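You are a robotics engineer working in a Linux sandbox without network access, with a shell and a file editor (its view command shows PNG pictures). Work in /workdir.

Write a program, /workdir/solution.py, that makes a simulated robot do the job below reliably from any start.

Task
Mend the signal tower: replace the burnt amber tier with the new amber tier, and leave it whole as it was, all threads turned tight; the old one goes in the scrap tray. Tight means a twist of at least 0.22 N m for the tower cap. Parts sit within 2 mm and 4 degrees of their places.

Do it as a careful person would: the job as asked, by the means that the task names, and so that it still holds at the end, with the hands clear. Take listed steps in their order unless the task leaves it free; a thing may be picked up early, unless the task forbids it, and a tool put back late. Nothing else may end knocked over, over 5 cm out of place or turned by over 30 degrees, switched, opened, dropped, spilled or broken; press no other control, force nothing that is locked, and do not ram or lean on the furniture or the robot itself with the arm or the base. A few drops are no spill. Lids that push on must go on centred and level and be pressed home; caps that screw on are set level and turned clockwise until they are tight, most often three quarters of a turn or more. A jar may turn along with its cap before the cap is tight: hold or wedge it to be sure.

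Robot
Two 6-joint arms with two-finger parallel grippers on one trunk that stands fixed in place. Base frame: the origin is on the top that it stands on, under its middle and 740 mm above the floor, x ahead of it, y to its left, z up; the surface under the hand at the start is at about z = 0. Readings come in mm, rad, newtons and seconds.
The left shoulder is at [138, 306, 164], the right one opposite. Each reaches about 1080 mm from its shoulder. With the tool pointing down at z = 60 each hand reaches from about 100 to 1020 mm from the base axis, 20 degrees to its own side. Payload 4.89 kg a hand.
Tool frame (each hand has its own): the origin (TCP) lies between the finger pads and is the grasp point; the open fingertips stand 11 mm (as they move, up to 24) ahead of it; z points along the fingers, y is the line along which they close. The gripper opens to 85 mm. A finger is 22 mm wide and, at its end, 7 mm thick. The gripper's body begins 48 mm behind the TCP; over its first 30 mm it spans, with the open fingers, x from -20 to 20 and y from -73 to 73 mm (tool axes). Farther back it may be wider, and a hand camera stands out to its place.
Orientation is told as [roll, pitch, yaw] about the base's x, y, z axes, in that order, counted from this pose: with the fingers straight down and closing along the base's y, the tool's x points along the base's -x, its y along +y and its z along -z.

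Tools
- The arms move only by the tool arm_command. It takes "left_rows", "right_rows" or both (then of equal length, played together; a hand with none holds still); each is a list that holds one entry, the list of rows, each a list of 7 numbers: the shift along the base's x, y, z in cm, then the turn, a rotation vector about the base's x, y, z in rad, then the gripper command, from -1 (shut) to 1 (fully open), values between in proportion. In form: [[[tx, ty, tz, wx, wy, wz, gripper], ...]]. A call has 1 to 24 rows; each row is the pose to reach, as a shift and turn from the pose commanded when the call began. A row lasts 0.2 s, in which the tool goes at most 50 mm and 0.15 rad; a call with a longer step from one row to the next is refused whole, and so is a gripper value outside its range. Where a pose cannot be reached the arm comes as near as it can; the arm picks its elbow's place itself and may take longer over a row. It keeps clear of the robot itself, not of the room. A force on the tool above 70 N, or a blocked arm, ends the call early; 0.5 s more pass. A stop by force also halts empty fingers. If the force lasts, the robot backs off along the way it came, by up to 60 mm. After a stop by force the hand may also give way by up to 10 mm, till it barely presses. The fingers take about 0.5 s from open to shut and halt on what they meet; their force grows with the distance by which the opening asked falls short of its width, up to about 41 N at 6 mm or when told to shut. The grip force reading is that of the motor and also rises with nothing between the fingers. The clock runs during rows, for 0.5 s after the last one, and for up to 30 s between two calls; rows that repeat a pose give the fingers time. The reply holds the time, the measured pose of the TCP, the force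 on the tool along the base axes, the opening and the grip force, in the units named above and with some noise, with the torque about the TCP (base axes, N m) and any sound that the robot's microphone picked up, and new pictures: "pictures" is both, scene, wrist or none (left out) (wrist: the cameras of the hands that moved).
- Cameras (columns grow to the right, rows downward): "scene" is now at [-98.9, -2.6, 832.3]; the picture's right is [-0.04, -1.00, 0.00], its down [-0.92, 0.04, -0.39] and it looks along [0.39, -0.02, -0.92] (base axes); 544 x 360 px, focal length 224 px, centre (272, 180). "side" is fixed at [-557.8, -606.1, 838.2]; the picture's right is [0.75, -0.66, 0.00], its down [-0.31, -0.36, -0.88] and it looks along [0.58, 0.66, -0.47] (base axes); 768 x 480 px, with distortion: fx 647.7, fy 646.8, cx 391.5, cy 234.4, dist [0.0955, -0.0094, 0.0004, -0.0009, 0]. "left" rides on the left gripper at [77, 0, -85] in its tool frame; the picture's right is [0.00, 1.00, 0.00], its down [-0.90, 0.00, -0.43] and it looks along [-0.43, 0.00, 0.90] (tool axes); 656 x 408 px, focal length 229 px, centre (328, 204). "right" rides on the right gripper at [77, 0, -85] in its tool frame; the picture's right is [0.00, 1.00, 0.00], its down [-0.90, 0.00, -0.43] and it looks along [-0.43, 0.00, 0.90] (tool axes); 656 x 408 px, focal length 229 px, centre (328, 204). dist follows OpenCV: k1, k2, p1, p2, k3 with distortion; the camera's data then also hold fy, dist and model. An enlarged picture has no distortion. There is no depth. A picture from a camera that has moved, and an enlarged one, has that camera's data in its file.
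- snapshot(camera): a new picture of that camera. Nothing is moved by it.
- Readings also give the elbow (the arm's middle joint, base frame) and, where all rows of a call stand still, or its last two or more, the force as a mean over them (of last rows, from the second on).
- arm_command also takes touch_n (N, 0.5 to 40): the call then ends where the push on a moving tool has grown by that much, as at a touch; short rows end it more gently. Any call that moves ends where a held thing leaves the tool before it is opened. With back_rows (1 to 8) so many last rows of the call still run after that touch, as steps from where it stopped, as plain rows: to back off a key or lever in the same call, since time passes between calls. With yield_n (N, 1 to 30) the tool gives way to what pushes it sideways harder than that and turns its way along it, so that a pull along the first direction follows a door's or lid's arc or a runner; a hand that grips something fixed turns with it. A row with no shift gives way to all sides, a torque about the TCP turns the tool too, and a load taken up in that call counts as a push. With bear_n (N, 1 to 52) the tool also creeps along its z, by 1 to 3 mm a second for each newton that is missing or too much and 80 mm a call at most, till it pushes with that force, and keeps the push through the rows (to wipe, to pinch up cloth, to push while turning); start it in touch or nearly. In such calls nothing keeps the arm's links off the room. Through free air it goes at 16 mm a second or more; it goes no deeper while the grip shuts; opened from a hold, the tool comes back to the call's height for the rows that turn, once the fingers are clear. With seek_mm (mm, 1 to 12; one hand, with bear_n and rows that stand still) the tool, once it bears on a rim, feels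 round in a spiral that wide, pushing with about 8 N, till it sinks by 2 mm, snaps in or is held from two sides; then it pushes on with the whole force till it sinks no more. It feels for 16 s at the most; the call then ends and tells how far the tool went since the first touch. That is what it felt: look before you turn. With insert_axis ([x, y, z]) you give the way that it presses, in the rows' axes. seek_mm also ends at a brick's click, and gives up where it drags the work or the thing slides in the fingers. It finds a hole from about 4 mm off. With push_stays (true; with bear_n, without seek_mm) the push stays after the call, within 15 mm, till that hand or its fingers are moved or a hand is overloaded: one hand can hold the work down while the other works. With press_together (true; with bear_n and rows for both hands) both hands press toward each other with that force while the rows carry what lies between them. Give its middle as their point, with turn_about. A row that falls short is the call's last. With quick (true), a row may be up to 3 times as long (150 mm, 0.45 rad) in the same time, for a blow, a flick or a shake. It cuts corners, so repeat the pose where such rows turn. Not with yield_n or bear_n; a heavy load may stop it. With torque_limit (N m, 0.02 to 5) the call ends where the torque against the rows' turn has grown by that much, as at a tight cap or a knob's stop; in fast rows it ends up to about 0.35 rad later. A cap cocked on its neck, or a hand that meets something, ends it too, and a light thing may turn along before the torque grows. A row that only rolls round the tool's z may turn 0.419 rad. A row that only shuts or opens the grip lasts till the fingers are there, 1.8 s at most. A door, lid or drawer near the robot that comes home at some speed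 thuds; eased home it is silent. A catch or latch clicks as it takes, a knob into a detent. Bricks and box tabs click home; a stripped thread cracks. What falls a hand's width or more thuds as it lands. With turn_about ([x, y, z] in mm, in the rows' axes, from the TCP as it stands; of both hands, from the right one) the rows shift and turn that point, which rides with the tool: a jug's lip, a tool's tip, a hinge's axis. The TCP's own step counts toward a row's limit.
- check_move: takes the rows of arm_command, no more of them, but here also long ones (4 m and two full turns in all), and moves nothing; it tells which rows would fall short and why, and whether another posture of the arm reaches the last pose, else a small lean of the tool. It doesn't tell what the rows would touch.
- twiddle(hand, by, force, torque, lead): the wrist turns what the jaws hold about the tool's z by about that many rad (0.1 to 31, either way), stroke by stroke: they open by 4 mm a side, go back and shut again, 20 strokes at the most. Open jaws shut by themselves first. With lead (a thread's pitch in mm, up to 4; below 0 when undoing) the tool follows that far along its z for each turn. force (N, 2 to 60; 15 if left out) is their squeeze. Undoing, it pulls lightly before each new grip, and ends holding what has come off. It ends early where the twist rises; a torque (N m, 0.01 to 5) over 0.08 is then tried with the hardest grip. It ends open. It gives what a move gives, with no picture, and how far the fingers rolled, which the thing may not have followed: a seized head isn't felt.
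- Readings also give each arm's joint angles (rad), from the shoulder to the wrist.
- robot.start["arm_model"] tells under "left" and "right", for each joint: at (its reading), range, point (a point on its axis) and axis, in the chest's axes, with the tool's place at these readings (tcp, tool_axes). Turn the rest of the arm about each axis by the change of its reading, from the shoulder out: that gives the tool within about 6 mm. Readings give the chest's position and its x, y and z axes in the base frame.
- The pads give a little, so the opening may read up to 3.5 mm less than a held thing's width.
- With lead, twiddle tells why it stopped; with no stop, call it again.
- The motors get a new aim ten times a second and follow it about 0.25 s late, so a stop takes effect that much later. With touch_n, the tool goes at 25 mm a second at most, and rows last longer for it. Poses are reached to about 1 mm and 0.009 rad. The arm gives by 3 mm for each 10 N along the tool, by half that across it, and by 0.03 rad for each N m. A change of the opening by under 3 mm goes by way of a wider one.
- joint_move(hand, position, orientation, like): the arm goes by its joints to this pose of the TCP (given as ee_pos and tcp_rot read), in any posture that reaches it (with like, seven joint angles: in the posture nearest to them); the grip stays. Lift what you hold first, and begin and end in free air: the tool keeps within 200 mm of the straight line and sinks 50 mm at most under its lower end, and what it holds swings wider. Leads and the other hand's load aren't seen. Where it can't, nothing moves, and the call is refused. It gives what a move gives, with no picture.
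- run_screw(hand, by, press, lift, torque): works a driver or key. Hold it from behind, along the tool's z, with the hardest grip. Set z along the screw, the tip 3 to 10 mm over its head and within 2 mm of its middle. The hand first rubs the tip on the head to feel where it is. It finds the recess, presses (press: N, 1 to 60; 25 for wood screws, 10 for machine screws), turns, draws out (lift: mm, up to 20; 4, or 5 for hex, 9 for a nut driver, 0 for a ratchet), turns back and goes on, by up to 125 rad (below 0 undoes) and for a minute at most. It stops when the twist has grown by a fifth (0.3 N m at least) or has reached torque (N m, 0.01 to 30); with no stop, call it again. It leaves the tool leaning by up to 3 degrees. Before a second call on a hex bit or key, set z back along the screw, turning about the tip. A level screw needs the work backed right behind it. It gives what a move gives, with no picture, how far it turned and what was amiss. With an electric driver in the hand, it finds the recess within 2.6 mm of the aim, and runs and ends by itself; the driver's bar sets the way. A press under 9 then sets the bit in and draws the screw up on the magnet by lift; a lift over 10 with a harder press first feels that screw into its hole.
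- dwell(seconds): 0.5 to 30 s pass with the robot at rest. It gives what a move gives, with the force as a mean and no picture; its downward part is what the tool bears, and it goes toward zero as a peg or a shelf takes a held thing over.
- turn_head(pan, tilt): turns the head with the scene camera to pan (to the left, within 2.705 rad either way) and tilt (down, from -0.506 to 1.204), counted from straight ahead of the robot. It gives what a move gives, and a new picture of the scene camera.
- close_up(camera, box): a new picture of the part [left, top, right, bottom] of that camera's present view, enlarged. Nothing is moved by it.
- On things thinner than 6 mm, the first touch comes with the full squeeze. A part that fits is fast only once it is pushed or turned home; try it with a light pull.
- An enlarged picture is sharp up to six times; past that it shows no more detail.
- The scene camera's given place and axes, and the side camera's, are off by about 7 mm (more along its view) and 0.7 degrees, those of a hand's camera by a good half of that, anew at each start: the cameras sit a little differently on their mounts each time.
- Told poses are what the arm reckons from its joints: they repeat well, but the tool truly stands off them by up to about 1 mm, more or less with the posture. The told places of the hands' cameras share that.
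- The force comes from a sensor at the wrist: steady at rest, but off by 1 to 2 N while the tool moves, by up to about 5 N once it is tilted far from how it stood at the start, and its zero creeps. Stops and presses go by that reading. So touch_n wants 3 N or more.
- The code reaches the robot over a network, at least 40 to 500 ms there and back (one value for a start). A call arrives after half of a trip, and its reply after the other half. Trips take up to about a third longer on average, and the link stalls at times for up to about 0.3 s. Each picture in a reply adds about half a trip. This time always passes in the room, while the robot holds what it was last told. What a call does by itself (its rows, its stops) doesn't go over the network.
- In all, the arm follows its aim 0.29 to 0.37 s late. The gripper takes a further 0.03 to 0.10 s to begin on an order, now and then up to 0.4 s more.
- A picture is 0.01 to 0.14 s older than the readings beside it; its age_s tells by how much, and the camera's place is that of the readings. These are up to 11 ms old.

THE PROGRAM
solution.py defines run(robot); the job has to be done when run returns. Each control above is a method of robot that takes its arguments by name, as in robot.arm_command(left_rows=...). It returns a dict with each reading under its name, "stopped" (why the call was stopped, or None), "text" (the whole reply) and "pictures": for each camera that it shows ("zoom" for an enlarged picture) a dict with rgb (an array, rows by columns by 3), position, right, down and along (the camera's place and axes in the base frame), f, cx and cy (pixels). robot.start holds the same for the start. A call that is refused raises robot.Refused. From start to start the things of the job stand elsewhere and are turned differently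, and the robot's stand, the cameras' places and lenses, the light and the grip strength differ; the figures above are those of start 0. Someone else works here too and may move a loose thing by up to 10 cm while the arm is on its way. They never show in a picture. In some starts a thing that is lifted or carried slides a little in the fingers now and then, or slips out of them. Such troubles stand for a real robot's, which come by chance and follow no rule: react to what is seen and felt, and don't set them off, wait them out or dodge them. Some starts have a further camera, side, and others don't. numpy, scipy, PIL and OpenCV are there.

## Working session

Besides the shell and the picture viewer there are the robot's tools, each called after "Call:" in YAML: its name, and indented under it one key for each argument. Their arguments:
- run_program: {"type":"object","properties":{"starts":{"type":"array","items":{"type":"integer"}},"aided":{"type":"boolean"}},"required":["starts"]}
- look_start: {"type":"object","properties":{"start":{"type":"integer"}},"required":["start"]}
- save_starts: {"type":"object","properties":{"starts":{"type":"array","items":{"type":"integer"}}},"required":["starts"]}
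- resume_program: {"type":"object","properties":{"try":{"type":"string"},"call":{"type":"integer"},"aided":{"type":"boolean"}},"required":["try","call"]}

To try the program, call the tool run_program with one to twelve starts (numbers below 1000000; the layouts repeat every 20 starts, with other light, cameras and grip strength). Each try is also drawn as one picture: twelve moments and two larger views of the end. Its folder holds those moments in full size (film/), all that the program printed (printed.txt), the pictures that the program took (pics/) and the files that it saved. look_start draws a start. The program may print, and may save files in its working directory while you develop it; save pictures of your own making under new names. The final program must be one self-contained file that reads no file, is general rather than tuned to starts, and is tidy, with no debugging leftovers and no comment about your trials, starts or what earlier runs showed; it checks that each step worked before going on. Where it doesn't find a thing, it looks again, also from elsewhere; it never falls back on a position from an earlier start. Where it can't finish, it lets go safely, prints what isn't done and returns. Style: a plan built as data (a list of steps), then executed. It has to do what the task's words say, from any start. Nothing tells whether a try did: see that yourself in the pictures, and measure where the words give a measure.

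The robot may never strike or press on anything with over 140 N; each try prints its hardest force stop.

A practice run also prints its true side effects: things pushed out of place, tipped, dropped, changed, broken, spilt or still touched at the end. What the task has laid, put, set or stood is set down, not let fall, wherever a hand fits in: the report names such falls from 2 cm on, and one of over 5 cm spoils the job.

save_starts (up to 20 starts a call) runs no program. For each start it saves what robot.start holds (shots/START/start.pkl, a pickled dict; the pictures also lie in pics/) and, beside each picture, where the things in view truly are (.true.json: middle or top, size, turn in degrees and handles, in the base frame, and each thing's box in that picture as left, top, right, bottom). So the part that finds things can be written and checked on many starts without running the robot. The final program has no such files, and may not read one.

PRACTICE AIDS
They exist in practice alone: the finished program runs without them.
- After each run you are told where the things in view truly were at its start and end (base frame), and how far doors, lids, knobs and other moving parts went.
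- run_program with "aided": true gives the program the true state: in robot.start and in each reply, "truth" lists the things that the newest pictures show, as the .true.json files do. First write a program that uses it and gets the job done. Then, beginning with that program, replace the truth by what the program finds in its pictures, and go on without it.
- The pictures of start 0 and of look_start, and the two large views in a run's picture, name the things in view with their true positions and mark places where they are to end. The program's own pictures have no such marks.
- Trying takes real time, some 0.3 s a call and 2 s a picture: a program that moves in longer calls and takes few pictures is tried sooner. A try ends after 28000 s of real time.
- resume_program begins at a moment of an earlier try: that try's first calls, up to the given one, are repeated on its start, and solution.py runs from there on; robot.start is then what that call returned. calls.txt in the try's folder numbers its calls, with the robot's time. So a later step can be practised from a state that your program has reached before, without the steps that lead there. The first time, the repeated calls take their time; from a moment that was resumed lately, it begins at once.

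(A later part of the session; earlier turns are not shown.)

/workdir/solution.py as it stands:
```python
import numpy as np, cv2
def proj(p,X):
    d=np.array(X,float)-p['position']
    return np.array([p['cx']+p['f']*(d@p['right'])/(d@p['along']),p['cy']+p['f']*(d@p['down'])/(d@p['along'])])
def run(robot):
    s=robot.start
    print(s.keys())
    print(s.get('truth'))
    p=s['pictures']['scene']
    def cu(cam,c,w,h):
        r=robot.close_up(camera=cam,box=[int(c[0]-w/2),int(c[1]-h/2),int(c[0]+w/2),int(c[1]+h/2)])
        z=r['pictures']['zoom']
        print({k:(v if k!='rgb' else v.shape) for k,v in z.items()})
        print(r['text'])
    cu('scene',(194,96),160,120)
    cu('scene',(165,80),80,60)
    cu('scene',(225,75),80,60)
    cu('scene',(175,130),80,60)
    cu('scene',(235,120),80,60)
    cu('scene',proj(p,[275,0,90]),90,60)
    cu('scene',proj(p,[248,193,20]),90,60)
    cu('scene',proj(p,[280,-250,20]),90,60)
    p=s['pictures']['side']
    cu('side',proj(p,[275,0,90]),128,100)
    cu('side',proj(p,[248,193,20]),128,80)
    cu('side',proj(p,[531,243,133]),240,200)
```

Call:
run_program:
  starts: [1]
  aided: true

```text
start 1: the program ran to its end; ended at 9 s after 11 calls; force stops 0; side effects: none; picture: runs/002_start1/film.png
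truly, at the start (base frame, mm): green tier middle [275.0, 0.0, 55.0], turned -90.0 degrees; new amber tier middle [248.0, 193.0, 21.0], turned 41.0 degrees; red tier middle [275.0, 0.0, 127.0], turned -90.0 degrees; tower cap middle [275.0, 0.0, 156.0], turned -90.0 degrees; burnt amber tier middle [275.0, 0.0, 91.0], turned -90.0 degrees; scrap tray top [280.0, -250.0, 4.0], turned -90.0 degrees; leaflet middle [531.0, 243.0, 133.0], turned -71.0 degrees
truly, at the end (base frame, mm): green tier middle [275.0, 0.0, 55.0], turned -90.0 degrees; new amber tier middle [248.0, 193.0, 21.0], turned 41.0 degrees; red tier middle [275.0, 0.0, 127.0], turned -90.0 degrees; tower cap middle [275.0, 0.0, 156.0], turned -90.0 degrees; burnt amber tier middle [275.0, 0.0, 91.0], turned -90.0 degrees; scrap tray top [280.0, -250.0, 4.0], turned -90.0 degrees; leaflet middle [531.0, 243.0, 133.0], turned -71.0 degrees
.0, 'cy': 810.0, 'age_s': 0.021, 'rgb': (360, 544, 3)}
6.00 times; it has an f, cx and cy of its own
{'position': array([-95.8,   1.2, 834.7]), 'right': array([ 0.0183, -0.9998,  0.    ]), 'down': array([-0.9055, -0.0165, -0.4239]), 'along': array([ 0.4239,  0.0077, -0.9057]), 'f': 1624.9, 'cx': 854.0, 'cy': 480.0, 'age_s': 0.03, 'rgb': (360, 544, 3)}
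6.00 times; it has an f, cx and cy of its own
{'position': array([-95.8,   1.2, 834.7]), 'right': array([ 0.0183, -0.9998,  0.    ]), 'down': array([-0.9055, -0.0165, -0.4239]), 'along': array([ 0.4239,  0.0077, -0.9057]), 'f': 1624.9, 'cx': 494.0, 'cy': 540.0, 'age_s': 0.035, 'rgb': (360, 544, 3)}
6.00 times; it has an f, cx and cy of its own
{'position': array([-95.8,   1.2, 834.7]), 'right': array([ 0.0183, -0.9998,  0.    ]), 'down': array([-0.9055, -0.0165, -0.4239]), 'along': array([ 0.4239,  0.0077, -0.9057]), 'f': 1624.9, 'cx': 260.0, 'cy': 222.0, 'age_s': 0.044, 'rgb': (360, 544, 3)}
6.00 times; it has an f, cx and cy of its own
{'position': array([-95.8,   1.2, 834.7]), 'right': array([ 0.0183, -0.9998,  0.    ]), 'down': array([-0.9055, -0.0165, -0.4239]), 'along': array([ 0.4239,  0.0077, -0.9057]), 'f': 1624.9, 'cx': 614.0, 'cy': 126.0, 'age_s': 0.03, 'rgb': (360, 544, 3)}
6.00 times; it has an f, cx and cy of its own
{'position': array([-95.8,   1.2, 834.7]), 'right': array([ 0.0183, -0.9998,  0.    ]), 'down': array([-0.9055, -0.0165, -0.4239]), 'along': array([ 0.4239,  0.0077, -0.9057]), 'f': 1624.9, 'cx': -196.0, 'cy': 168.0, 'age_s': 0.025, 'rgb': (360, 544, 3)}
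6.00 times; it has an f, cx and cy of its own
{'position': array([ 836.9, -178. ,  832.8]), 'right': array([0.3727, 0.928 , 0.    ]), 'down': array([ 0.6665, -0.2677, -0.6958]), 'along': array([-0.6457,  0.2593, -0.7182]), 'f': 2907.3, 'cx': 520.4, 'cy': -51.1, 'age_s': 0.075, 'rgb': (480, 768, 3)}
4.81 times; it has an f, cx and cy of its own
{'position': array([ 836.9, -178. ,  832.8]), 'right': array([0.3727, 0.928 , 0.    ]), 'down': array([ 0.6665, -0.2677, -0.6958]), 'along': array([-0.6457,  0.2593, -0.7182]), 'f': 3628.2, 'cx': -37.5, 'cy': -9.8, 'age_s': 0.074, 'rgb': (480, 768, 3)}
6.00 times; it has an f, cx and cy of its own
{'position': array([ 836.9, -178. ,  832.8]), 'right': array([0.3727, 0.928 , 0.    ]), 'down': array([ 0.6665, -0.2677, -0.6958]), 'along': array([-0.6457,  0.2593, -0.7182]), 'f': 1467.4, 'cx': -106.5, 'cy': -63.0, 'age_s': 0.073, 'rgb': (480, 768, 3)}
2.43 times; it has an f, cx and cy of its own
```

```bash
cd /workdir; ls runs/002_start1 runs/002_start1/*; head -c 2500 runs/002_start1/printed.txt; cat runs/002_start1/calls.txt
cat > mont.py <<'E'
import sys,cv2,numpy as np
def mont(files,out,cols=3,w=None):
    ims=[cv2.imread(f) if isinstance(f,str) else f for f in files]
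    if w: ims=[cv2.resize(i,(w,int(i.shape[0]*w/i.shape[1])),interpolation=cv2.INTER_AREA if w<i.shape[1] else cv2.INTER_CUBIC) for i in ims]
    H=max(i.shape[0] for i in ims);W=max(i.shape[1] for i in ims)
    rows=(len(ims)+cols-1)//cols
    M=np.zeros((H*rows,W*cols,3),np.uint8)
    for k,i in enumerate(ims):
        M[k//cols*H:k//cols*H+i.shape[0],k%cols*W:k%cols*W+i.shape[1]]=i
    cv2.imwrite(out,M)
if __name__=='__main__':
    mont(sys.argv[4:],sys.argv[1],int(sys.argv[2]),int(sys.argv[3]) or None)
E
python3 mont.py v/a.png 3 544 runs/002_start1/pics/*zoom*.png
```

```text
runs/002_start1/calls.txt
runs/002_start1/film.png
runs/002_start1/printed.txt
runs/002_start1/solution.py

runs/002_start1:
calls.txt
film
film.png
pics
printed.txt
solution.py

runs/002_start1/film:
00_0s.png
01_0s.png
02_0s.png
03_5s.png
04_5s.png
05_5s.png
06_5s.png
07_5s.png
08_5s.png
09_9s.png
10_9s.png
11_9s.png

runs/002_start1/pics:
000_left.json
000_left.png
000_right.json
000_right.png
000_scene.json
000_scene.png
000_side.json
000_side.png
001_zoom.json
001_zoom.png
002_zoom.json
002_zoom.png
003_zoom.json
003_zoom.png
004_zoom.json
004_zoom.png
005_zoom.json
005_zoom.png
006_zoom.json
006_zoom.png
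007_zoom.json
007_zoom.png
009_zoom.json
009_zoom.png
010_zoom.json
010_zoom.png
011_zoom.json
011_zoom.png
012_zoom.json
012_zoom.png
dict_keys(['stopped', 'text', 'clock', 'left_ee_pos', 'left_tcp_rot', 'left_force', 'left_torque', 'left_finger_gap', 'left_finger_force', 'left_joint angles', 'left_elbow', 'right_ee_pos', 'right_tcp_rot', 'right_force', 'right_torque', 'right_finger_gap', 'right_finger_force', 'right_joint angles', 'right_elbow', 'chest position', 'chest axes', 'head pan, tilt', 'truth', 'pictures', 'arm_model'])
[{'name': 'green tier', 'centre': [275.0, 0.0, 55.0], 'size': [48.0, 48.0, 42.0], 'yaw': -90.0, 'tilt': 0, 'foot_top_z': [34.0, 76.0]}, {'name': 'new amber tier', 'centre': [248.0, 193.0, 21.0], 'size': [48.0, 48.0, 42.0], 'yaw': 41.0, 'tilt': 0, 'foot_top_z': [0.0, 42.0]}, {'name': 'red tier', 'centre': [275.0, 0.0, 127.0], 'size': [48.0, 48.0, 42.0], 'yaw': -90.0, 'tilt': 0, 'foot_top_z': [106.0, 148.0]}, {'name': 'tower cap', 'centre': [275.0, 0.0, 156.0], 'size': [50.0, 50.0, 16.0], 'yaw': -90.0, 'tilt': 0, 'foot_top_z': [148.0, 164.0]}, {'name': 'burnt amber tier', 'centre': [275.0, 0.0, 91.0], 'size': [48.0, 48.0, 42.0], 'yaw': -90.0, 'tilt': 0, 'foot_top_z': [70.0, 112.0]}, {'name': 'scrap tray', 'top': [280.0, -250.0, 4.0], 'size': [132.0, 102.0], 'yaw': -90.0}, {'name': 'leaflet', 'centre': [531.0, 243.0, 133.0], 'size': [420.0, 193.0, 265.0], 'yaw': -71.0, 'tilt': 0, 'foot_top_z': [0.0, 265.0]}]
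{'position': array([-95.8,   1.2, 834.7]), 'right': array([ 0.0183, -0.9998,  0.    ]), 'down': array([-0.9055, -0.0165, -0.4239]), 'along': array([ 0.4239,  0.0077, -0.9057]), 'f': 812.5, 'cx': 506.0, 'cy': 432.0, 'age_s': 0.029, 'rgb': (360, 544, 3)}
3.00 times; it has an f, cx and cy of its own
{'position': array([-95.8,   1.2, 834.7]), 'right': array([ 0.0183, -0.9998,  0.    ]), 'down': array([-0.9055, -0.0165, -0.4239]), 'along': array([ 0.4239,  0.0077, -0.9057]), 'f': 1624.9, 'cx': 914.0, 'cy': 780.0, 'age_s': 0.045, 'rgb': (360, 544, 3)}
6.00 times; it has an f, cx and cy of its own
{'position': array([-95.8,   1.2, 834.7]), 'right': array([ 0.0183, -0.9998,  0.    ]), 'down': array([-0.9055, -0.0165, -0.4239]), 'along': array([ 0.4239,  0.0077, -0.9057]), 'f': 1624.9, 'cx': 554.0, 'cy': 810.0, 'age_s': 0.021, 'rgb': (360, 544, 3)}
6.00 times; it has an f, cx and cy of its own
{'position': array([-95.8,   1.2, 834.7]), 'right': array([ 0.0183, -0.9998,  0.    ]), 'down': array([-0.9055, -0.0165, -0.4239]), 'along': array([ 0.4239,  0.0077, -0.9057]), 'f': 1624.9, 'cx': 854.0, 'cy': 480.0, 'age_s': 0.03, 'rgb': (360, 544, 3)}
6.00 times; it has an f, cx1 0.3 s close_up
2 1.2 s close_up
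3 2.0 s close_up
4 2.8 s close_up
5 3.6 s close_up
6 4.4 s close_up
7 5.2 s close_up
8 6.1 s close_up
9 7.0 s close_up
10 7.8 s close_up
11 8.6 s close_up
```

View /workdir/v/a.png

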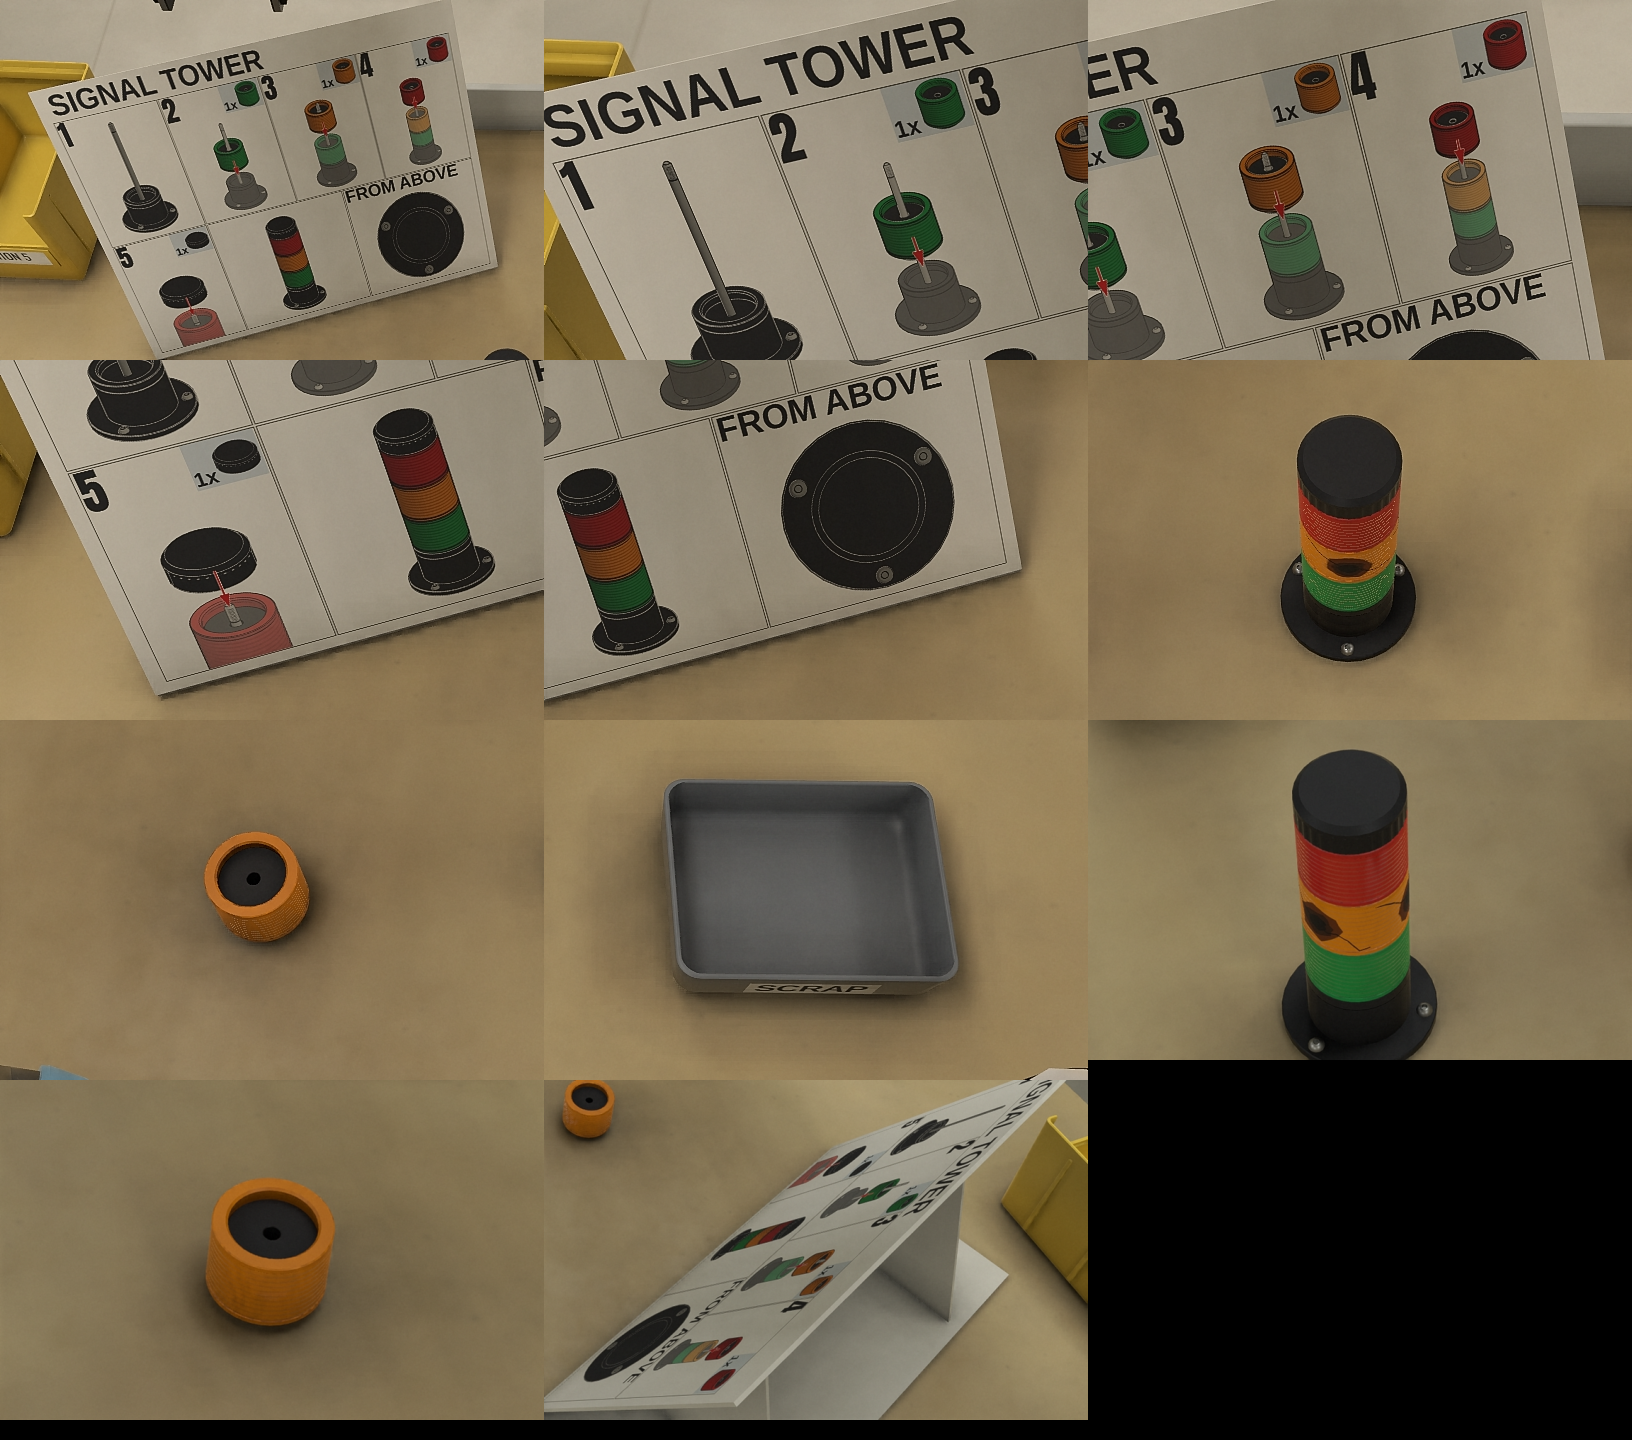

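```bash
cd /workdir; cat > lib0.py <<'E'
import numpy as np, cv2
from scipy.spatial.transform import Rotation as Rot
R0=np.diag([-1.,1,-1])
def proj(p,X):
    d=np.array(X,float)-p['position']
    return np.array([p['cx']+p['f']*(d@p['right'])/(d@p['along']),p['cy']+p['f']*(d@p['down'])/(d@p['along'])])
def grip_for(gap): return float(np.clip(gap/85*2-1,-1,1))
class Arm:
    def __init__(s,robot,side):
        s.robot=robot;s.side=side;s.r=robot.start;s.g=1.0
        if s.r[side+'_finger_force']>10: s.g=-1.0
    @property
    def p(s): return np.array(s.r[s.side+'_ee_pos'],float)
    @property
    def rot(s): return Rot.from_euler('xyz',s.r[s.side+'_tcp_rot'])
    @property
    def yaw(s): return s.r[s.side+'_tcp_rot'][2]
    def show(s,tag=''):
        r=s.r;k=s.side
        print(tag,'t',r['clock'],r[k+'_ee_pos'],r[k+'_tcp_rot'],'F',r[k+'_force'],'T',r[k+'_torque'],'gap',r[k+'_finger_gap'],r[k+'_finger_force'],'q',r[k+'_joint angles'],r['stopped'])
    def cmd(s,rows,**kw):
        s.r=s.robot.arm_command(**{s.side+'_rows':[[[float(v) for v in r] for r in rows]]},**kw)
        return s.r
    def go(s,p,yaw=None,step=40,g=None,hold=1,tag='go',**kw):
        if g is not None: s.g=g
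        for it in range(5):
            d=np.array(p,float)-s.p
            y=s.yaw if yaw is None else yaw
            w=(Rot.from_euler('z',y)*s.rot.inv()).as_rotvec()
            dy=y-s.yaw
            if abs(dy)>3: w=np.array([0,0,dy])
            n=int(max(1,np.ceil(np.linalg.norm(d)/step),np.ceil(np.linalg.norm(w)/0.14)))
            m=min(n,24-hold)
            rows=[list(d*k/n/10)+list(w*k/n)+[s.g] for k in range(1,m+1)]
            rows+=[rows[-1]]*hold
            s.cmd(rows,**kw)
            if m==n or s.r['stopped']: break
        s.show(tag)
        return s.r
    def grip(s,g,n=1):
        s.g=g
        s.cmd([[0,0,0,0,0,0,g]]*n); s.show('grip')
    def zoom(s,X,size):
        p=s.robot.snapshot(camera=s.side)['pictures'][s.side]
        c=proj(p,X);d=(np.array(X)-p['position'])@p['along']
        h=max(68,size*p['f']/d);w=h*656/408
        x0=np.clip(c[0]-w/2,0,656-w);y0=np.clip(c[1]-h/2,0,408-h)
        return s.robot.close_up(camera=s.side,box=[int(x0),int(y0),int(x0+w),int(y0+h)])['pictures']['zoom']
def truth(r,name):
    for t in r['truth']:
        if t['name']==name and 'centre' in t: return np.array(t['centre'])
def park_left(L):
    b=np.array([60,420.])
    d=L.p[:2]-b; a0=np.arctan2(d[1],d[0]); r0=np.hypot(*d); z0=L.p[2]
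    a1=1.9;r1=480
    n=24;rows=[]
    for k in range(1,n+1):
        t=k/n;a=a0+(a1-a0)*t;r=r0+(r1-r0)*t
        q=np.array([*(b+r*np.array([np.cos(a),np.sin(a)])),z0+(460-z0)*min(1,3*t)])
        rows.append(list((q-L.p)/10)+[0,0,(a-a0),1])
    L.cmd(rows,quick=True);L.show('park')
E
cat lib0.py > solution.py; cat >> solution.py <<'E'
def run(robot):
    A=Arm(robot,'right');L=Arm(robot,'left')
    T=truth(robot.start,'tower cap')
    park_left(L)
    print(L.r['text'])
    A.go([T[0],T[1],330],0)
    A.go([T[0],T[1],330],0)
    A.zoom([T[0],T[1],140],120)
    A.go([T[0],T[1],200],0)
    A.go([T[0],T[1],200],0)
    A.zoom([T[0],T[1],164],70)
    A.go([T[0],T[1],200],-1.5)
    A.go([T[0],T[1],200],-1.5)
    A.zoom([T[0],T[1],164],70)
    A.go([T[0],T[1],200],1.5)
    A.go([T[0],T[1],200],1.5)
    A.zoom([T[0],T[1],164],70)
    A.go([T[0],T[1],200],0)
    A.go([T[0],T[1],172],0,g=grip_for(66))
    A.go([T[0],T[1],172],0)
    A.zoom([T[0],T[1],164],70)
    A.grip(-1,3)
    A.zoom([T[0],T[1],164],70)
    A.r=robot.twiddle(hand='right',by=-6.0,force=30,lead=-1.0)
    print(A.r['text'])
    A.r['truth']=robot.snapshot(camera='right')['truth']
    print(A.r['truth'])
E
```

```text
(no output)
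```

Call:
run_program:
  starts: [1]
  aided: true

```text
start 1: the program ran to its end; ended at 75 s after 27 calls; force stops 0; side effects: none; picture: runs/003_start1/film.png
truly, at the start (base frame, mm): green tier middle [275.0, 0.0, 55.0], turned -90.0 degrees; new amber tier middle [248.0, 193.0, 21.0], turned 41.0 degrees; red tier middle [275.0, 0.0, 127.0], turned -90.0 degrees; tower cap middle [275.0, 0.0, 156.0], turned -90.0 degrees; burnt amber tier middle [275.0, 0.0, 91.0], turned -90.0 degrees; scrap tray top [280.0, -250.0, 4.0], turned -90.0 degrees; leaflet middle [531.0, 243.0, 133.0], turned -71.0 degrees
truly, at the end (base frame, mm): green tier middle [275.0, 0.0, 55.0], turned -90.0 degrees; new amber tier middle [248.0, 193.0, 21.0], turned 41.0 degrees; red tier middle [275.0, 0.0, 127.0], turned -90.0 degrees; tower cap middle [275.0, 0.0, 157.0], turned -107.0 degrees; burnt amber tier middle [275.0, 0.0, 91.0], turned -90.0 degrees; scrap tray top [280.0, -250.0, 4.0], turned -90.0 degrees; scrap tray middle [280.0, -250.0, 18.0], turned -90.0 degrees; leaflet middle [531.0, 243.0, 133.0], turned -71.0 degrees
.6] [0.004, 0.003, -0.002] F [0.3, 0.1, -0.1] T [0.01, 0.02, 0.0] gap 85.3 0.0 q [0.81, -0.026, 0.0, 1.981, 1.957, 1.566, 0.812] None
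go t 40.3 [276.0, -0.0, 172.3] [-0.005, 0.002, -0.002] F [-0.3, 0.7, 0.2] T [-0.1, -0.05, 0.01] gap 66.1 0.1 q [0.81, 0.007, 0.0, 2.025, 2.025, 1.573, 0.812] None
go t 42.0 [275.0, -0.3, 171.6] [0.004, 0.003, 0.007] F [0.3, 0.2, -0.1] T [-0.02, 0.04, 0.02] gap 66.1 0.1 q [0.808, 0.002, 0.0, 2.033, 2.037, 1.566, 0.801] None
grip t 45.6 [274.6, -0.1, 172.4] [0.004, 0.002, 0.007] F [0.2, 0.4, -0.3] T [0.01, 0.04, -0.01] gap 49.6 25.1 q [0.808, 0.002, 0.0, 2.032, 2.033, 1.566, 0.801] None
clock: 74.3
left_ee_pos: [-94.0, 874.2, 459.9]
left_tcp_rot: [0.0, -0.002, 2.285]
left_force: [-0.1, 0.1, 0.0]
left_mean force: [-0.25, -0.08, -0.16]
left_torque: [-0.03, 0.01, 0.0]
left_finger_gap: 85.3
left_finger_force: 0.0
left_joint angles: [-2.182, -0.035, 0.0, 1.314, 1.279, 1.571, 0.103]
left_elbow: [74.1, 412.0, 588.9]
right_ee_pos: [275.1, -0.1, 173.7]
right_tcp_rot: [0.002, -0.003, 2.856]
right_force: [0.0, 0.0, -0.5]
right_mean force: [0.05, -0.06, -0.45]
right_torque: [0.0, -0.01, 0.0]
right_finger_gap: 73.7
right_finger_force: 0.0
right_joint angles: [0.808, 0.003, 0.0, 2.025, 2.023, 1.569, -2.049]
right_elbow: [56.2, -414.1, 589.0]
chest position: [0.1, 0.0, 163.8]
chest axes: [[1.0, 0.0, 0.0], [0.0, 1.0, 0.0], [0.0, 0.0, 1.0]]
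head pan, tilt: [0.017, 1.133]
fingers rolled: -6.004
strokes: 3
[{'name': 'green tier', 'centre': [275.0, 0.0, 55.0], 'size': [48.0, 48.0, 42.0], 'yaw': -90.0, 'tilt': 0, 'foot_top_z': [34.0, 76.0]}, {'name': 'new amber tier', 'centre': [248.0, 193.0, 21.0], 'size': [48.0, 48.0, 42.0], 'yaw': 41.0, 'tilt': 0, 'foot_top_z': [0.0, 42.0]}, {'name': 'red tier', 'centre': [275.0, 0.0, 127.0], 'size': [48.0, 48.0, 42.0], 'yaw': -90.0, 'tilt': 0, 'foot_top_z': [106.0, 148.0]}, {'name': 'tower cap', 'centre': [275.0, 0.0, 157.0], 'size': [50.0, 50.0, 16.0], 'yaw': -107.0, 'tilt': 0, 'foot_top_z': [149.0, 165.0]}, {'name': 'burnt amber tier', 'centre': [275.0, 0.0, 91.0], 'size': [48.0, 48.0, 42.0], 'yaw': -90.0, 'tilt': 0, 'foot_top_z': [70.0, 112.0]}, {'name': 'scrap tray', 'top': [280.0, -250.0, 4.0], 'size': [132.0, 102.0], 'yaw': -90.0}, {'name': 'scrap tray', 'centre': [280.0, -250.0, 18.0], 'size': [150.0, 120.0, 35.0], 'yaw': -90.0, 'tilt': 0, 'foot_top_z': [0.0, 35.0]}, {'name': 'leaflet', 'centre': [531.0, 243.0, 133.0], 'size': [420.0, 193.0, 265.0], 'yaw': -71.0, 'tilt': 0, 'foot_top_z': [0.0, 265.0]}]
```

```bash
cd /workdir; grep -E "^(go|park|grip)" runs/003_start1/printed.txt; cat runs/003_start1/calls.txt; ls runs/003_start1/pics; python3 mont.py v/a.png 3 544 runs/003_start1/pics/*zoom*.png
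```

```text
park t 6.7 [-94.8, 874.3, 459.6] [0.0, -0.002, 2.285] F [0.1, 0.0, -0.3] T [0.0, 0.03, 0.0] gap 85.3 0.0 q [-2.182, -0.035, 0.0, 1.314, 1.279, 1.571, 0.103] None
go t 10.0 [274.8, -0.1, 330.1] [0.0, 0.0, 0.0] F [0.4, -0.2, -0.5] T [0.04, 0.05, 0.01] gap 85.3 0.1 q [0.81, -0.093, 0.0, 1.702, 1.609, 1.571, 0.81] None
go t 11.7 [275.0, -0.2, 330.1] [0.0, 0.0, 0.0] F [0.6, 0.0, -0.6] T [0.01, 0.08, 0.01] gap 85.3 0.1 q [0.81, -0.094, 0.0, 1.703, 1.609, 1.571, 0.81] None
go t 15.5 [275.4, 0.3, 199.9] [0.0, 0.0, 0.0] F [0.3, 0.1, 0.1] T [-0.01, 0.03, 0.02] gap 85.3 0.1 q [0.81, -0.024, 0.0, 1.979, 1.955, 1.571, 0.81] None
go t 17.2 [275.2, 0.3, 200.0] [0.0, 0.0, 0.0] F [0.1, 0.0, -0.2] T [0.0, 0.01, 0.01] gap 85.3 0.0 q [0.81, -0.024, 0.0, 1.981, 1.955, 1.571, 0.81] None
go t 22.7 [274.4, -0.3, 199.8] [-0.002, 0.0, -1.497] F [0.1, 0.2, 0.0] T [-0.02, 0.0, 0.0] gap 85.3 0.0 q [0.81, -0.026, 0.0, 1.983, 1.955, 1.571, 2.307] None
go t 24.3 [275.4, -0.3, 200.7] [-0.002, 0.0, -1.497] F [0.3, 0.1, -0.2] T [-0.01, 0.03, -0.01] gap 85.3 0.1 q [0.808, -0.026, 0.0, 1.979, 1.951, 1.571, 2.306] None
go t 31.8 [275.6, -0.2, 199.8] [0.001, -0.002, 1.494] F [0.0, 0.0, 0.0] T [0.0, -0.02, 0.0] gap 85.3 0.2 q [0.806, -0.026, 0.0, 1.981, 1.955, 1.567, -0.686] None
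go t 33.4 [274.5, -0.2, 199.9] [0.002, -0.002, 1.501] F [0.2, -0.1, 0.3] T [0.01, 0.02, 0.0] gap 85.3 0.1 q [0.808, -0.028, 0.0, 1.983, 1.955, 1.567, -0.693] None
go t 38.7 [274.3, 0.7, 199.6] [0.004, 0.003, -0.002] F [0.3, 0.1, -0.1] T [0.01, 0.02, 0.0] gap 85.3 0.0 q [0.81, -0.026, 0.0, 1.981, 1.957, 1.566, 0.812] None
go t 40.3 [276.0, -0.0, 172.3] [-0.005, 0.002, -0.002] F [-0.3, 0.7, 0.2] T [-0.1, -0.05, 0.01] gap 66.1 0.1 q [0.81, 0.007, 0.0, 2.025, 2.025, 1.573, 0.812] None
go t 42.0 [275.0, -0.3, 171.6] [0.004, 0.003, 0.007] F [0.3, 0.2, -0.1] T [-0.02, 0.04, 0.02] gap 66.1 0.1 q [0.808, 0.002, 0.0, 2.033, 2.037, 1.566, 0.801] None
grip t 45.6 [274.6, -0.1, 172.4] [0.004, 0.002, 0.007] F [0.2, 0.4, -0.3] T [0.01, 0.04, -0.01] gap 49.6 25.1 q [0.808, 0.002, 0.0, 2.032, 2.033, 1.566, 0.801] None
1 6.7 s arm_command
2 10.0 s arm_command
3 11.7 s arm_command
4 12.2 s snapshot
5 13.0 s close_up
6 15.5 s arm_command
7 17.2 s arm_command
8 17.9 s snapshot
9 18.8 s close_up
10 22.7 s arm_command
11 24.3 s arm_command
12 24.8 s snapshot
13 25.6 s close_up
14 31.8 s arm_command
15 33.4 s arm_command
16 34.0 s snapshot
17 34.9 s close_up
18 38.7 s arm_command
19 40.3 s arm_command
20 42.0 s arm_command
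21 42.5 s snapshot
22 43.3 s close_up
23 45.6 s arm_command
24 46.1 s snapshot
25 47.0 s close_up
26 74.3 s twiddle
27 74.9 s snapshot
000_left.json
000_left.png
000_right.json
000_right.png
000_scene.json
000_scene.png
000_side.json
000_side.png
005_right.json
005_right.png
007_zoom.json
007_zoom.png
011_right.json
011_right.png
012_zoom.json
012_zoom.png
016_right.json
016_right.png
017_zoom.json
017_zoom.png
021_right.json
021_right.png
022_zoom.json
022_zoom.png
027_right.json
027_right.png
028_zoom.json
028_zoom.png
031_right.json
031_right.png
032_zoom.json
032_zoom.png
035_right.json
035_right.png
```

View /workdir/v/a.png

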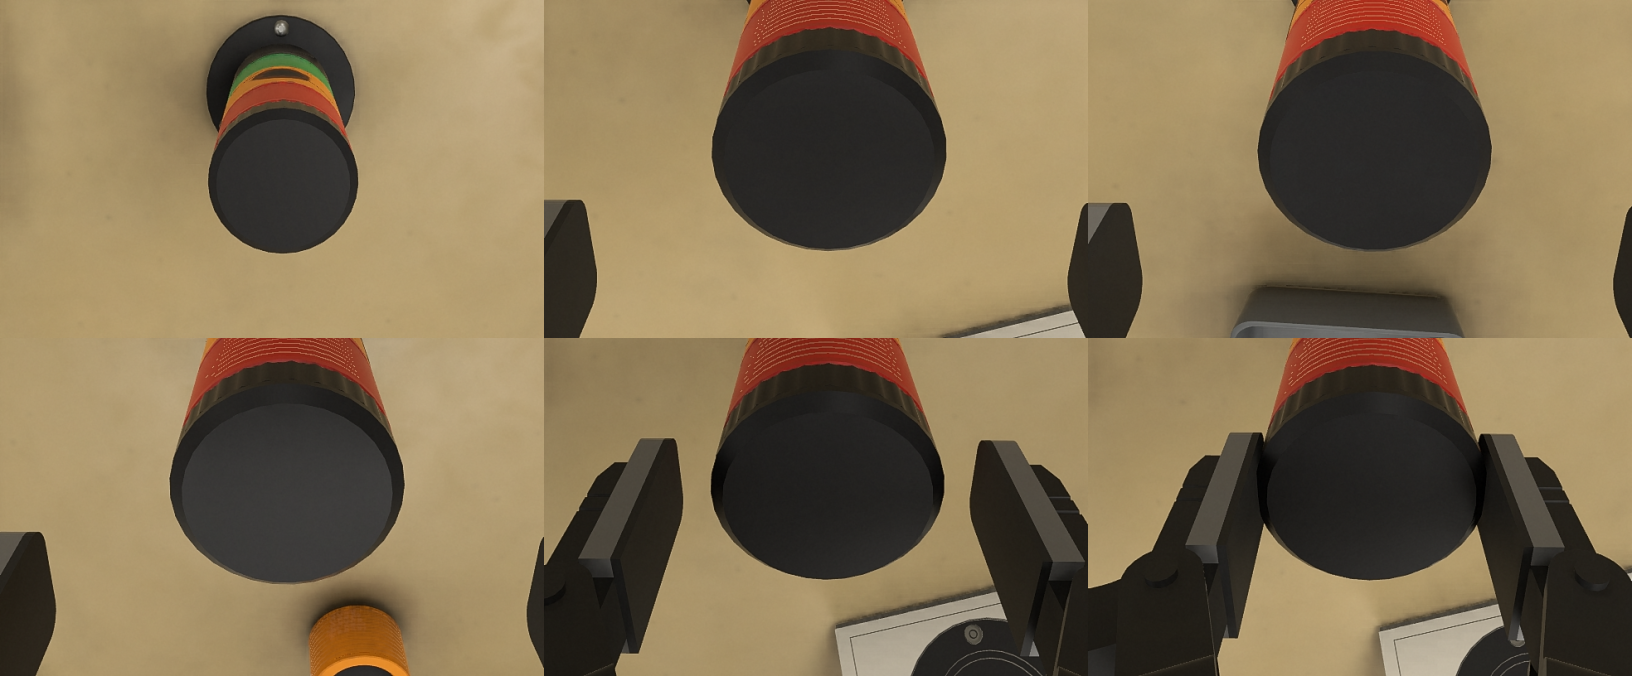

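View /workdir/runs/003_start1/film.png

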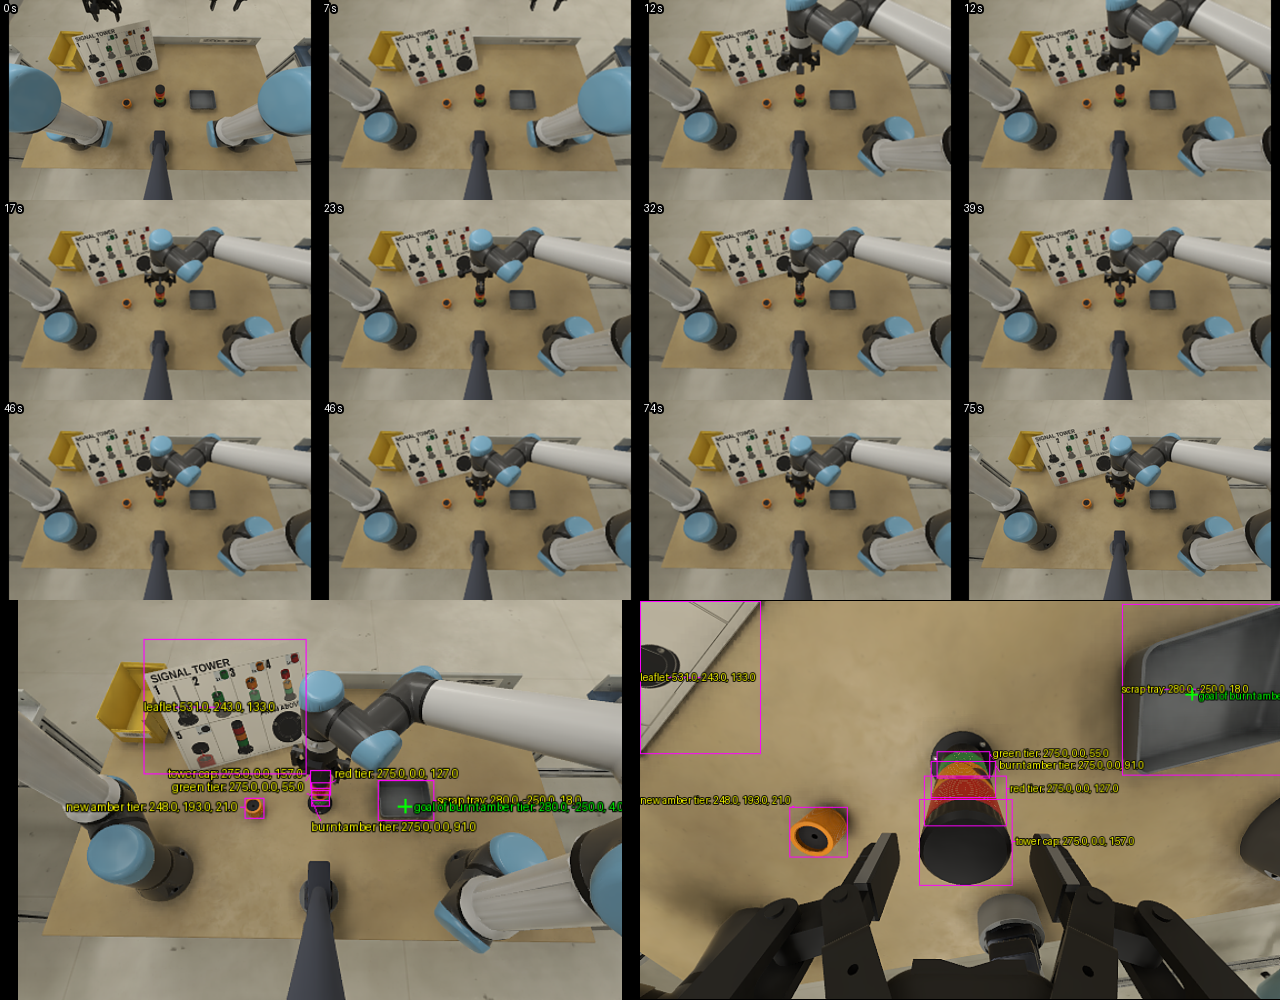

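```bash
cd /workdir; cat lib0.py > solution.py; cat >> solution.py <<'E'
def brief(r):
    print([l for l in r['text'].split('\n') if not l.startswith(('left','chest','head'))])
def tr(robot,names=('tower cap',)):
    for t in robot.snapshot(camera='right')['truth']:
        if t['name'] in names: print('   TRUE',t['name'],t.get('centre'),t['yaw'],t.get('tilt'))
def run(robot):
    A=Arm(robot,'right')
    A.r=robot.dwell(seconds=0.5)
    T=np.array([275,0.])
    for i in range(3):
        A.r=robot.twiddle(hand='right',by=-12.5,force=30,lead=-1.0)
        brief(A.r);tr(robot)
        if A.r['right_finger_gap']<55: break
    A.g=-1
    A.go(A.p+[0,0,30],step=10)
    tr(robot)
    A.zoom([T[0],T[1],170],110)
    A.go([420,-150,200],0)
    A.go([420,-150,45],0)
    A.go([420,-150,15],0,touch_n=4)
    tr(robot)
    A.grip(grip_for(70),3)
    A.go([420,-150,220],0)
    tr(robot)
    A.go([T[0],T[1],220],0)
    A.zoom([T[0],T[1],150],70)
    A.go([T[0],T[1],185],0)
    A.zoom([T[0],T[1],150],70)
E
```

```text
(no output)
```

Call:
resume_program:
  try: "runs/003_start1"
  call: 27
  aided: true

```text
start 1: the program ran to its end; ended at 183 s after 22 calls; force stops 0; side effects: none; picture: runs/004_start1/film.png
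truly, at the start (base frame, mm): green tier middle [275.0, 0.0, 55.0], turned -90.0 degrees; new amber tier middle [248.0, 193.0, 21.0], turned 41.0 degrees; red tier middle [275.0, 0.0, 127.0], turned -90.0 degrees; tower cap middle [275.0, 0.0, 156.0], turned -90.0 degrees; burnt amber tier middle [275.0, 0.0, 91.0], turned -90.0 degrees; scrap tray top [280.0, -250.0, 4.0], turned -90.0 degrees; leaflet middle [531.0, 243.0, 133.0], turned -71.0 degrees
truly, at the end (base frame, mm): green tier middle [275.0, 0.0, 55.0], turned -90.0 degrees; new amber tier middle [248.0, 193.0, 21.0], turned 41.0 degrees; red tier middle [275.0, 0.0, 127.0], turned -90.0 degrees; tower cap middle [339.0, -67.0, 8.0], turned -165.0 degrees; burnt amber tier middle [275.0, 0.0, 91.0], turned -90.0 degrees; scrap tray top [280.0, -250.0, 4.0], turned -90.0 degrees; scrap tray middle [280.0, -250.0, 18.0], turned -90.0 degrees; leaflet middle [531.0, 243.0, 133.0], turned -71.0 degrees
['clock: 142.3', 'right_ee_pos: [275.7, -0.3, 176.4]', 'right_tcp_rot: [0.005, 0.002, 2.784]', 'right_force: [-0.1, -0.2, 0.0]', 'right_mean force: [-0.02, -0.12, 0.14]', 'right_torque: [0.03, -0.01, 0.0]', 'right_finger_gap: 73.7', 'right_finger_force: 0.1', 'right_joint angles: [0.81, 0.002, 0.0, 2.018, 2.016, 1.574, -1.974]', 'right_elbow: [54.9, -415.1, 588.9]', 'fingers rolled: -12.497', 'strokes: 5']
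   TRUE tower cap [275.0, 0.0, 159.0] -111.0 0
['clock: 162.1', 'right_ee_pos: [274.0, -0.5, 182.1]', 'right_tcp_rot: [0.005, 0.002, -2.805]', 'right_force: [0.3, 0.1, -0.6]', 'right_torque: [-0.01, 0.03, 0.0]', 'right_finger_gap: 49.9', 'right_finger_force: 25.0', 'right_joint angles: [0.813, -0.009, 0.0, 2.014, 2.004, 1.578, -2.665]', 'right_elbow: [52.0, -418.0, 589.1]', 'fingers rolled: -3.84', 'strokes: 2', 'stopped: it has come off its thread and is still held']
   TRUE tower cap [275.0, 0.0, 164.0] 109.0 0
go t 165.0 [273.9, -0.6, 212.1] [0.002, -0.004, -2.805] F [0.4, -0.1, -0.5] T [0.01, 0.05, -0.01] gap 49.9 25.2 q [0.81, -0.038, 0.0, 1.957, 1.915, 1.571, -2.669] None
   TRUE tower cap [275.0, 0.0, 194.0] 109.0 1
go t 169.2 [291.4, -18.2, 210.8] [0.005, 0.003, -2.466] F [0.1, 0.5, -0.2] T [-0.08, 0.01, 0.01] gap 49.9 25.1 q [0.757, -0.058, 0.0, 1.981, 1.927, 1.576, -3.06] None
go t 170.7 [291.3, -18.0, 210.8] [0.005, 0.003, -2.466] F [0.5, 0.4, -0.1] T [-0.08, 0.07, 0.01] gap 49.9 25.3 q [0.759, -0.058, 0.0, 1.981, 1.927, 1.576, -3.058] None
go t 172.1 [290.3, -17.2, 209.7] [0.005, 0.004, -2.458] F [0.2, 0.3, -0.2] T [-0.05, 0.02, 0.01] gap 49.9 25.1 q [0.761, -0.054, 0.0, 1.983, 1.93, 1.576, -3.065] None
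   TRUE tower cap [291.0, -17.0, 192.0] 128.0 0
grip t 174.9 [290.3, -17.1, 209.6] [0.012, -0.002, -2.458] F [0.1, 0.0, 0.0] T [-0.01, 0.0, 0.0] gap 70.5 0.1 q [0.764, -0.051, 0.0, 1.977, 1.923, 1.583, -3.061] None
go t 176.4 [290.3, -17.1, 209.6] [0.012, -0.002, -2.458] F [-0.2, 0.4, -0.1] T [-0.06, -0.04, 0.01] gap 70.5 0.1 q [0.764, -0.051, 0.0, 1.977, 1.923, 1.583, -3.061] None
   TRUE tower cap [339.0, -67.0, 8.0] -165.0 180
go t 178.6 [289.6, -16.0, 209.7] [0.012, -0.002, -2.458] F [0.2, 0.0, 0.5] T [0.01, 0.03, -0.01] gap 70.5 0.0 q [0.768, -0.049, 0.0, 1.976, 1.923, 1.583, -3.058] None
go t 181.6 [288.9, -15.1, 209.8] [0.017, 0.005, -2.449] F [0.1, 0.6, 0.3] T [-0.09, 0.0, -0.01] gap 70.5 0.0 q [0.773, -0.051, 0.0, 1.979, 1.932, 1.588, -3.061] None
```

```bash
cd /workdir; cat runs/004_start1/calls.txt | tail -24;  ls runs/004_start1/pics; python3 mont.py v/a.png 3 544 runs/004_start1/pics/*zoom*.png $(ls runs/004_start1/pics/*right.png | tail -3)
```

```text
26 74.3 s twiddle
27 74.9 s snapshot
28 76.7 s dwell
29 142.3 s twiddle
30 143.0 s snapshot
31 162.1 s twiddle
32 162.7 s snapshot
33 165.0 s arm_command
34 165.6 s snapshot
35 166.4 s snapshot
36 167.2 s close_up
37 169.2 s arm_command
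38 170.7 s arm_command
39 172.1 s arm_command
40 172.7 s snapshot
41 174.9 s arm_command
42 176.4 s arm_command
43 176.9 s snapshot
44 178.6 s arm_command
45 179.1 s snapshot
46 180.0 s close_up
47 181.6 s arm_command
48 182.2 s snapshot
49 182.9 s close_up
036_right.json
036_right.png
040_right.json
040_right.png
043_right.json
043_right.png
045_right.json
045_right.png
046_right.json
046_right.png
047_zoom.json
047_zoom.png
052_right.json
052_right.png
055_right.json
055_right.png
057_right.json
057_right.png
058_zoom.json
058_zoom.png
061_right.json
061_right.png
062_zoom.json
062_zoom.png
```

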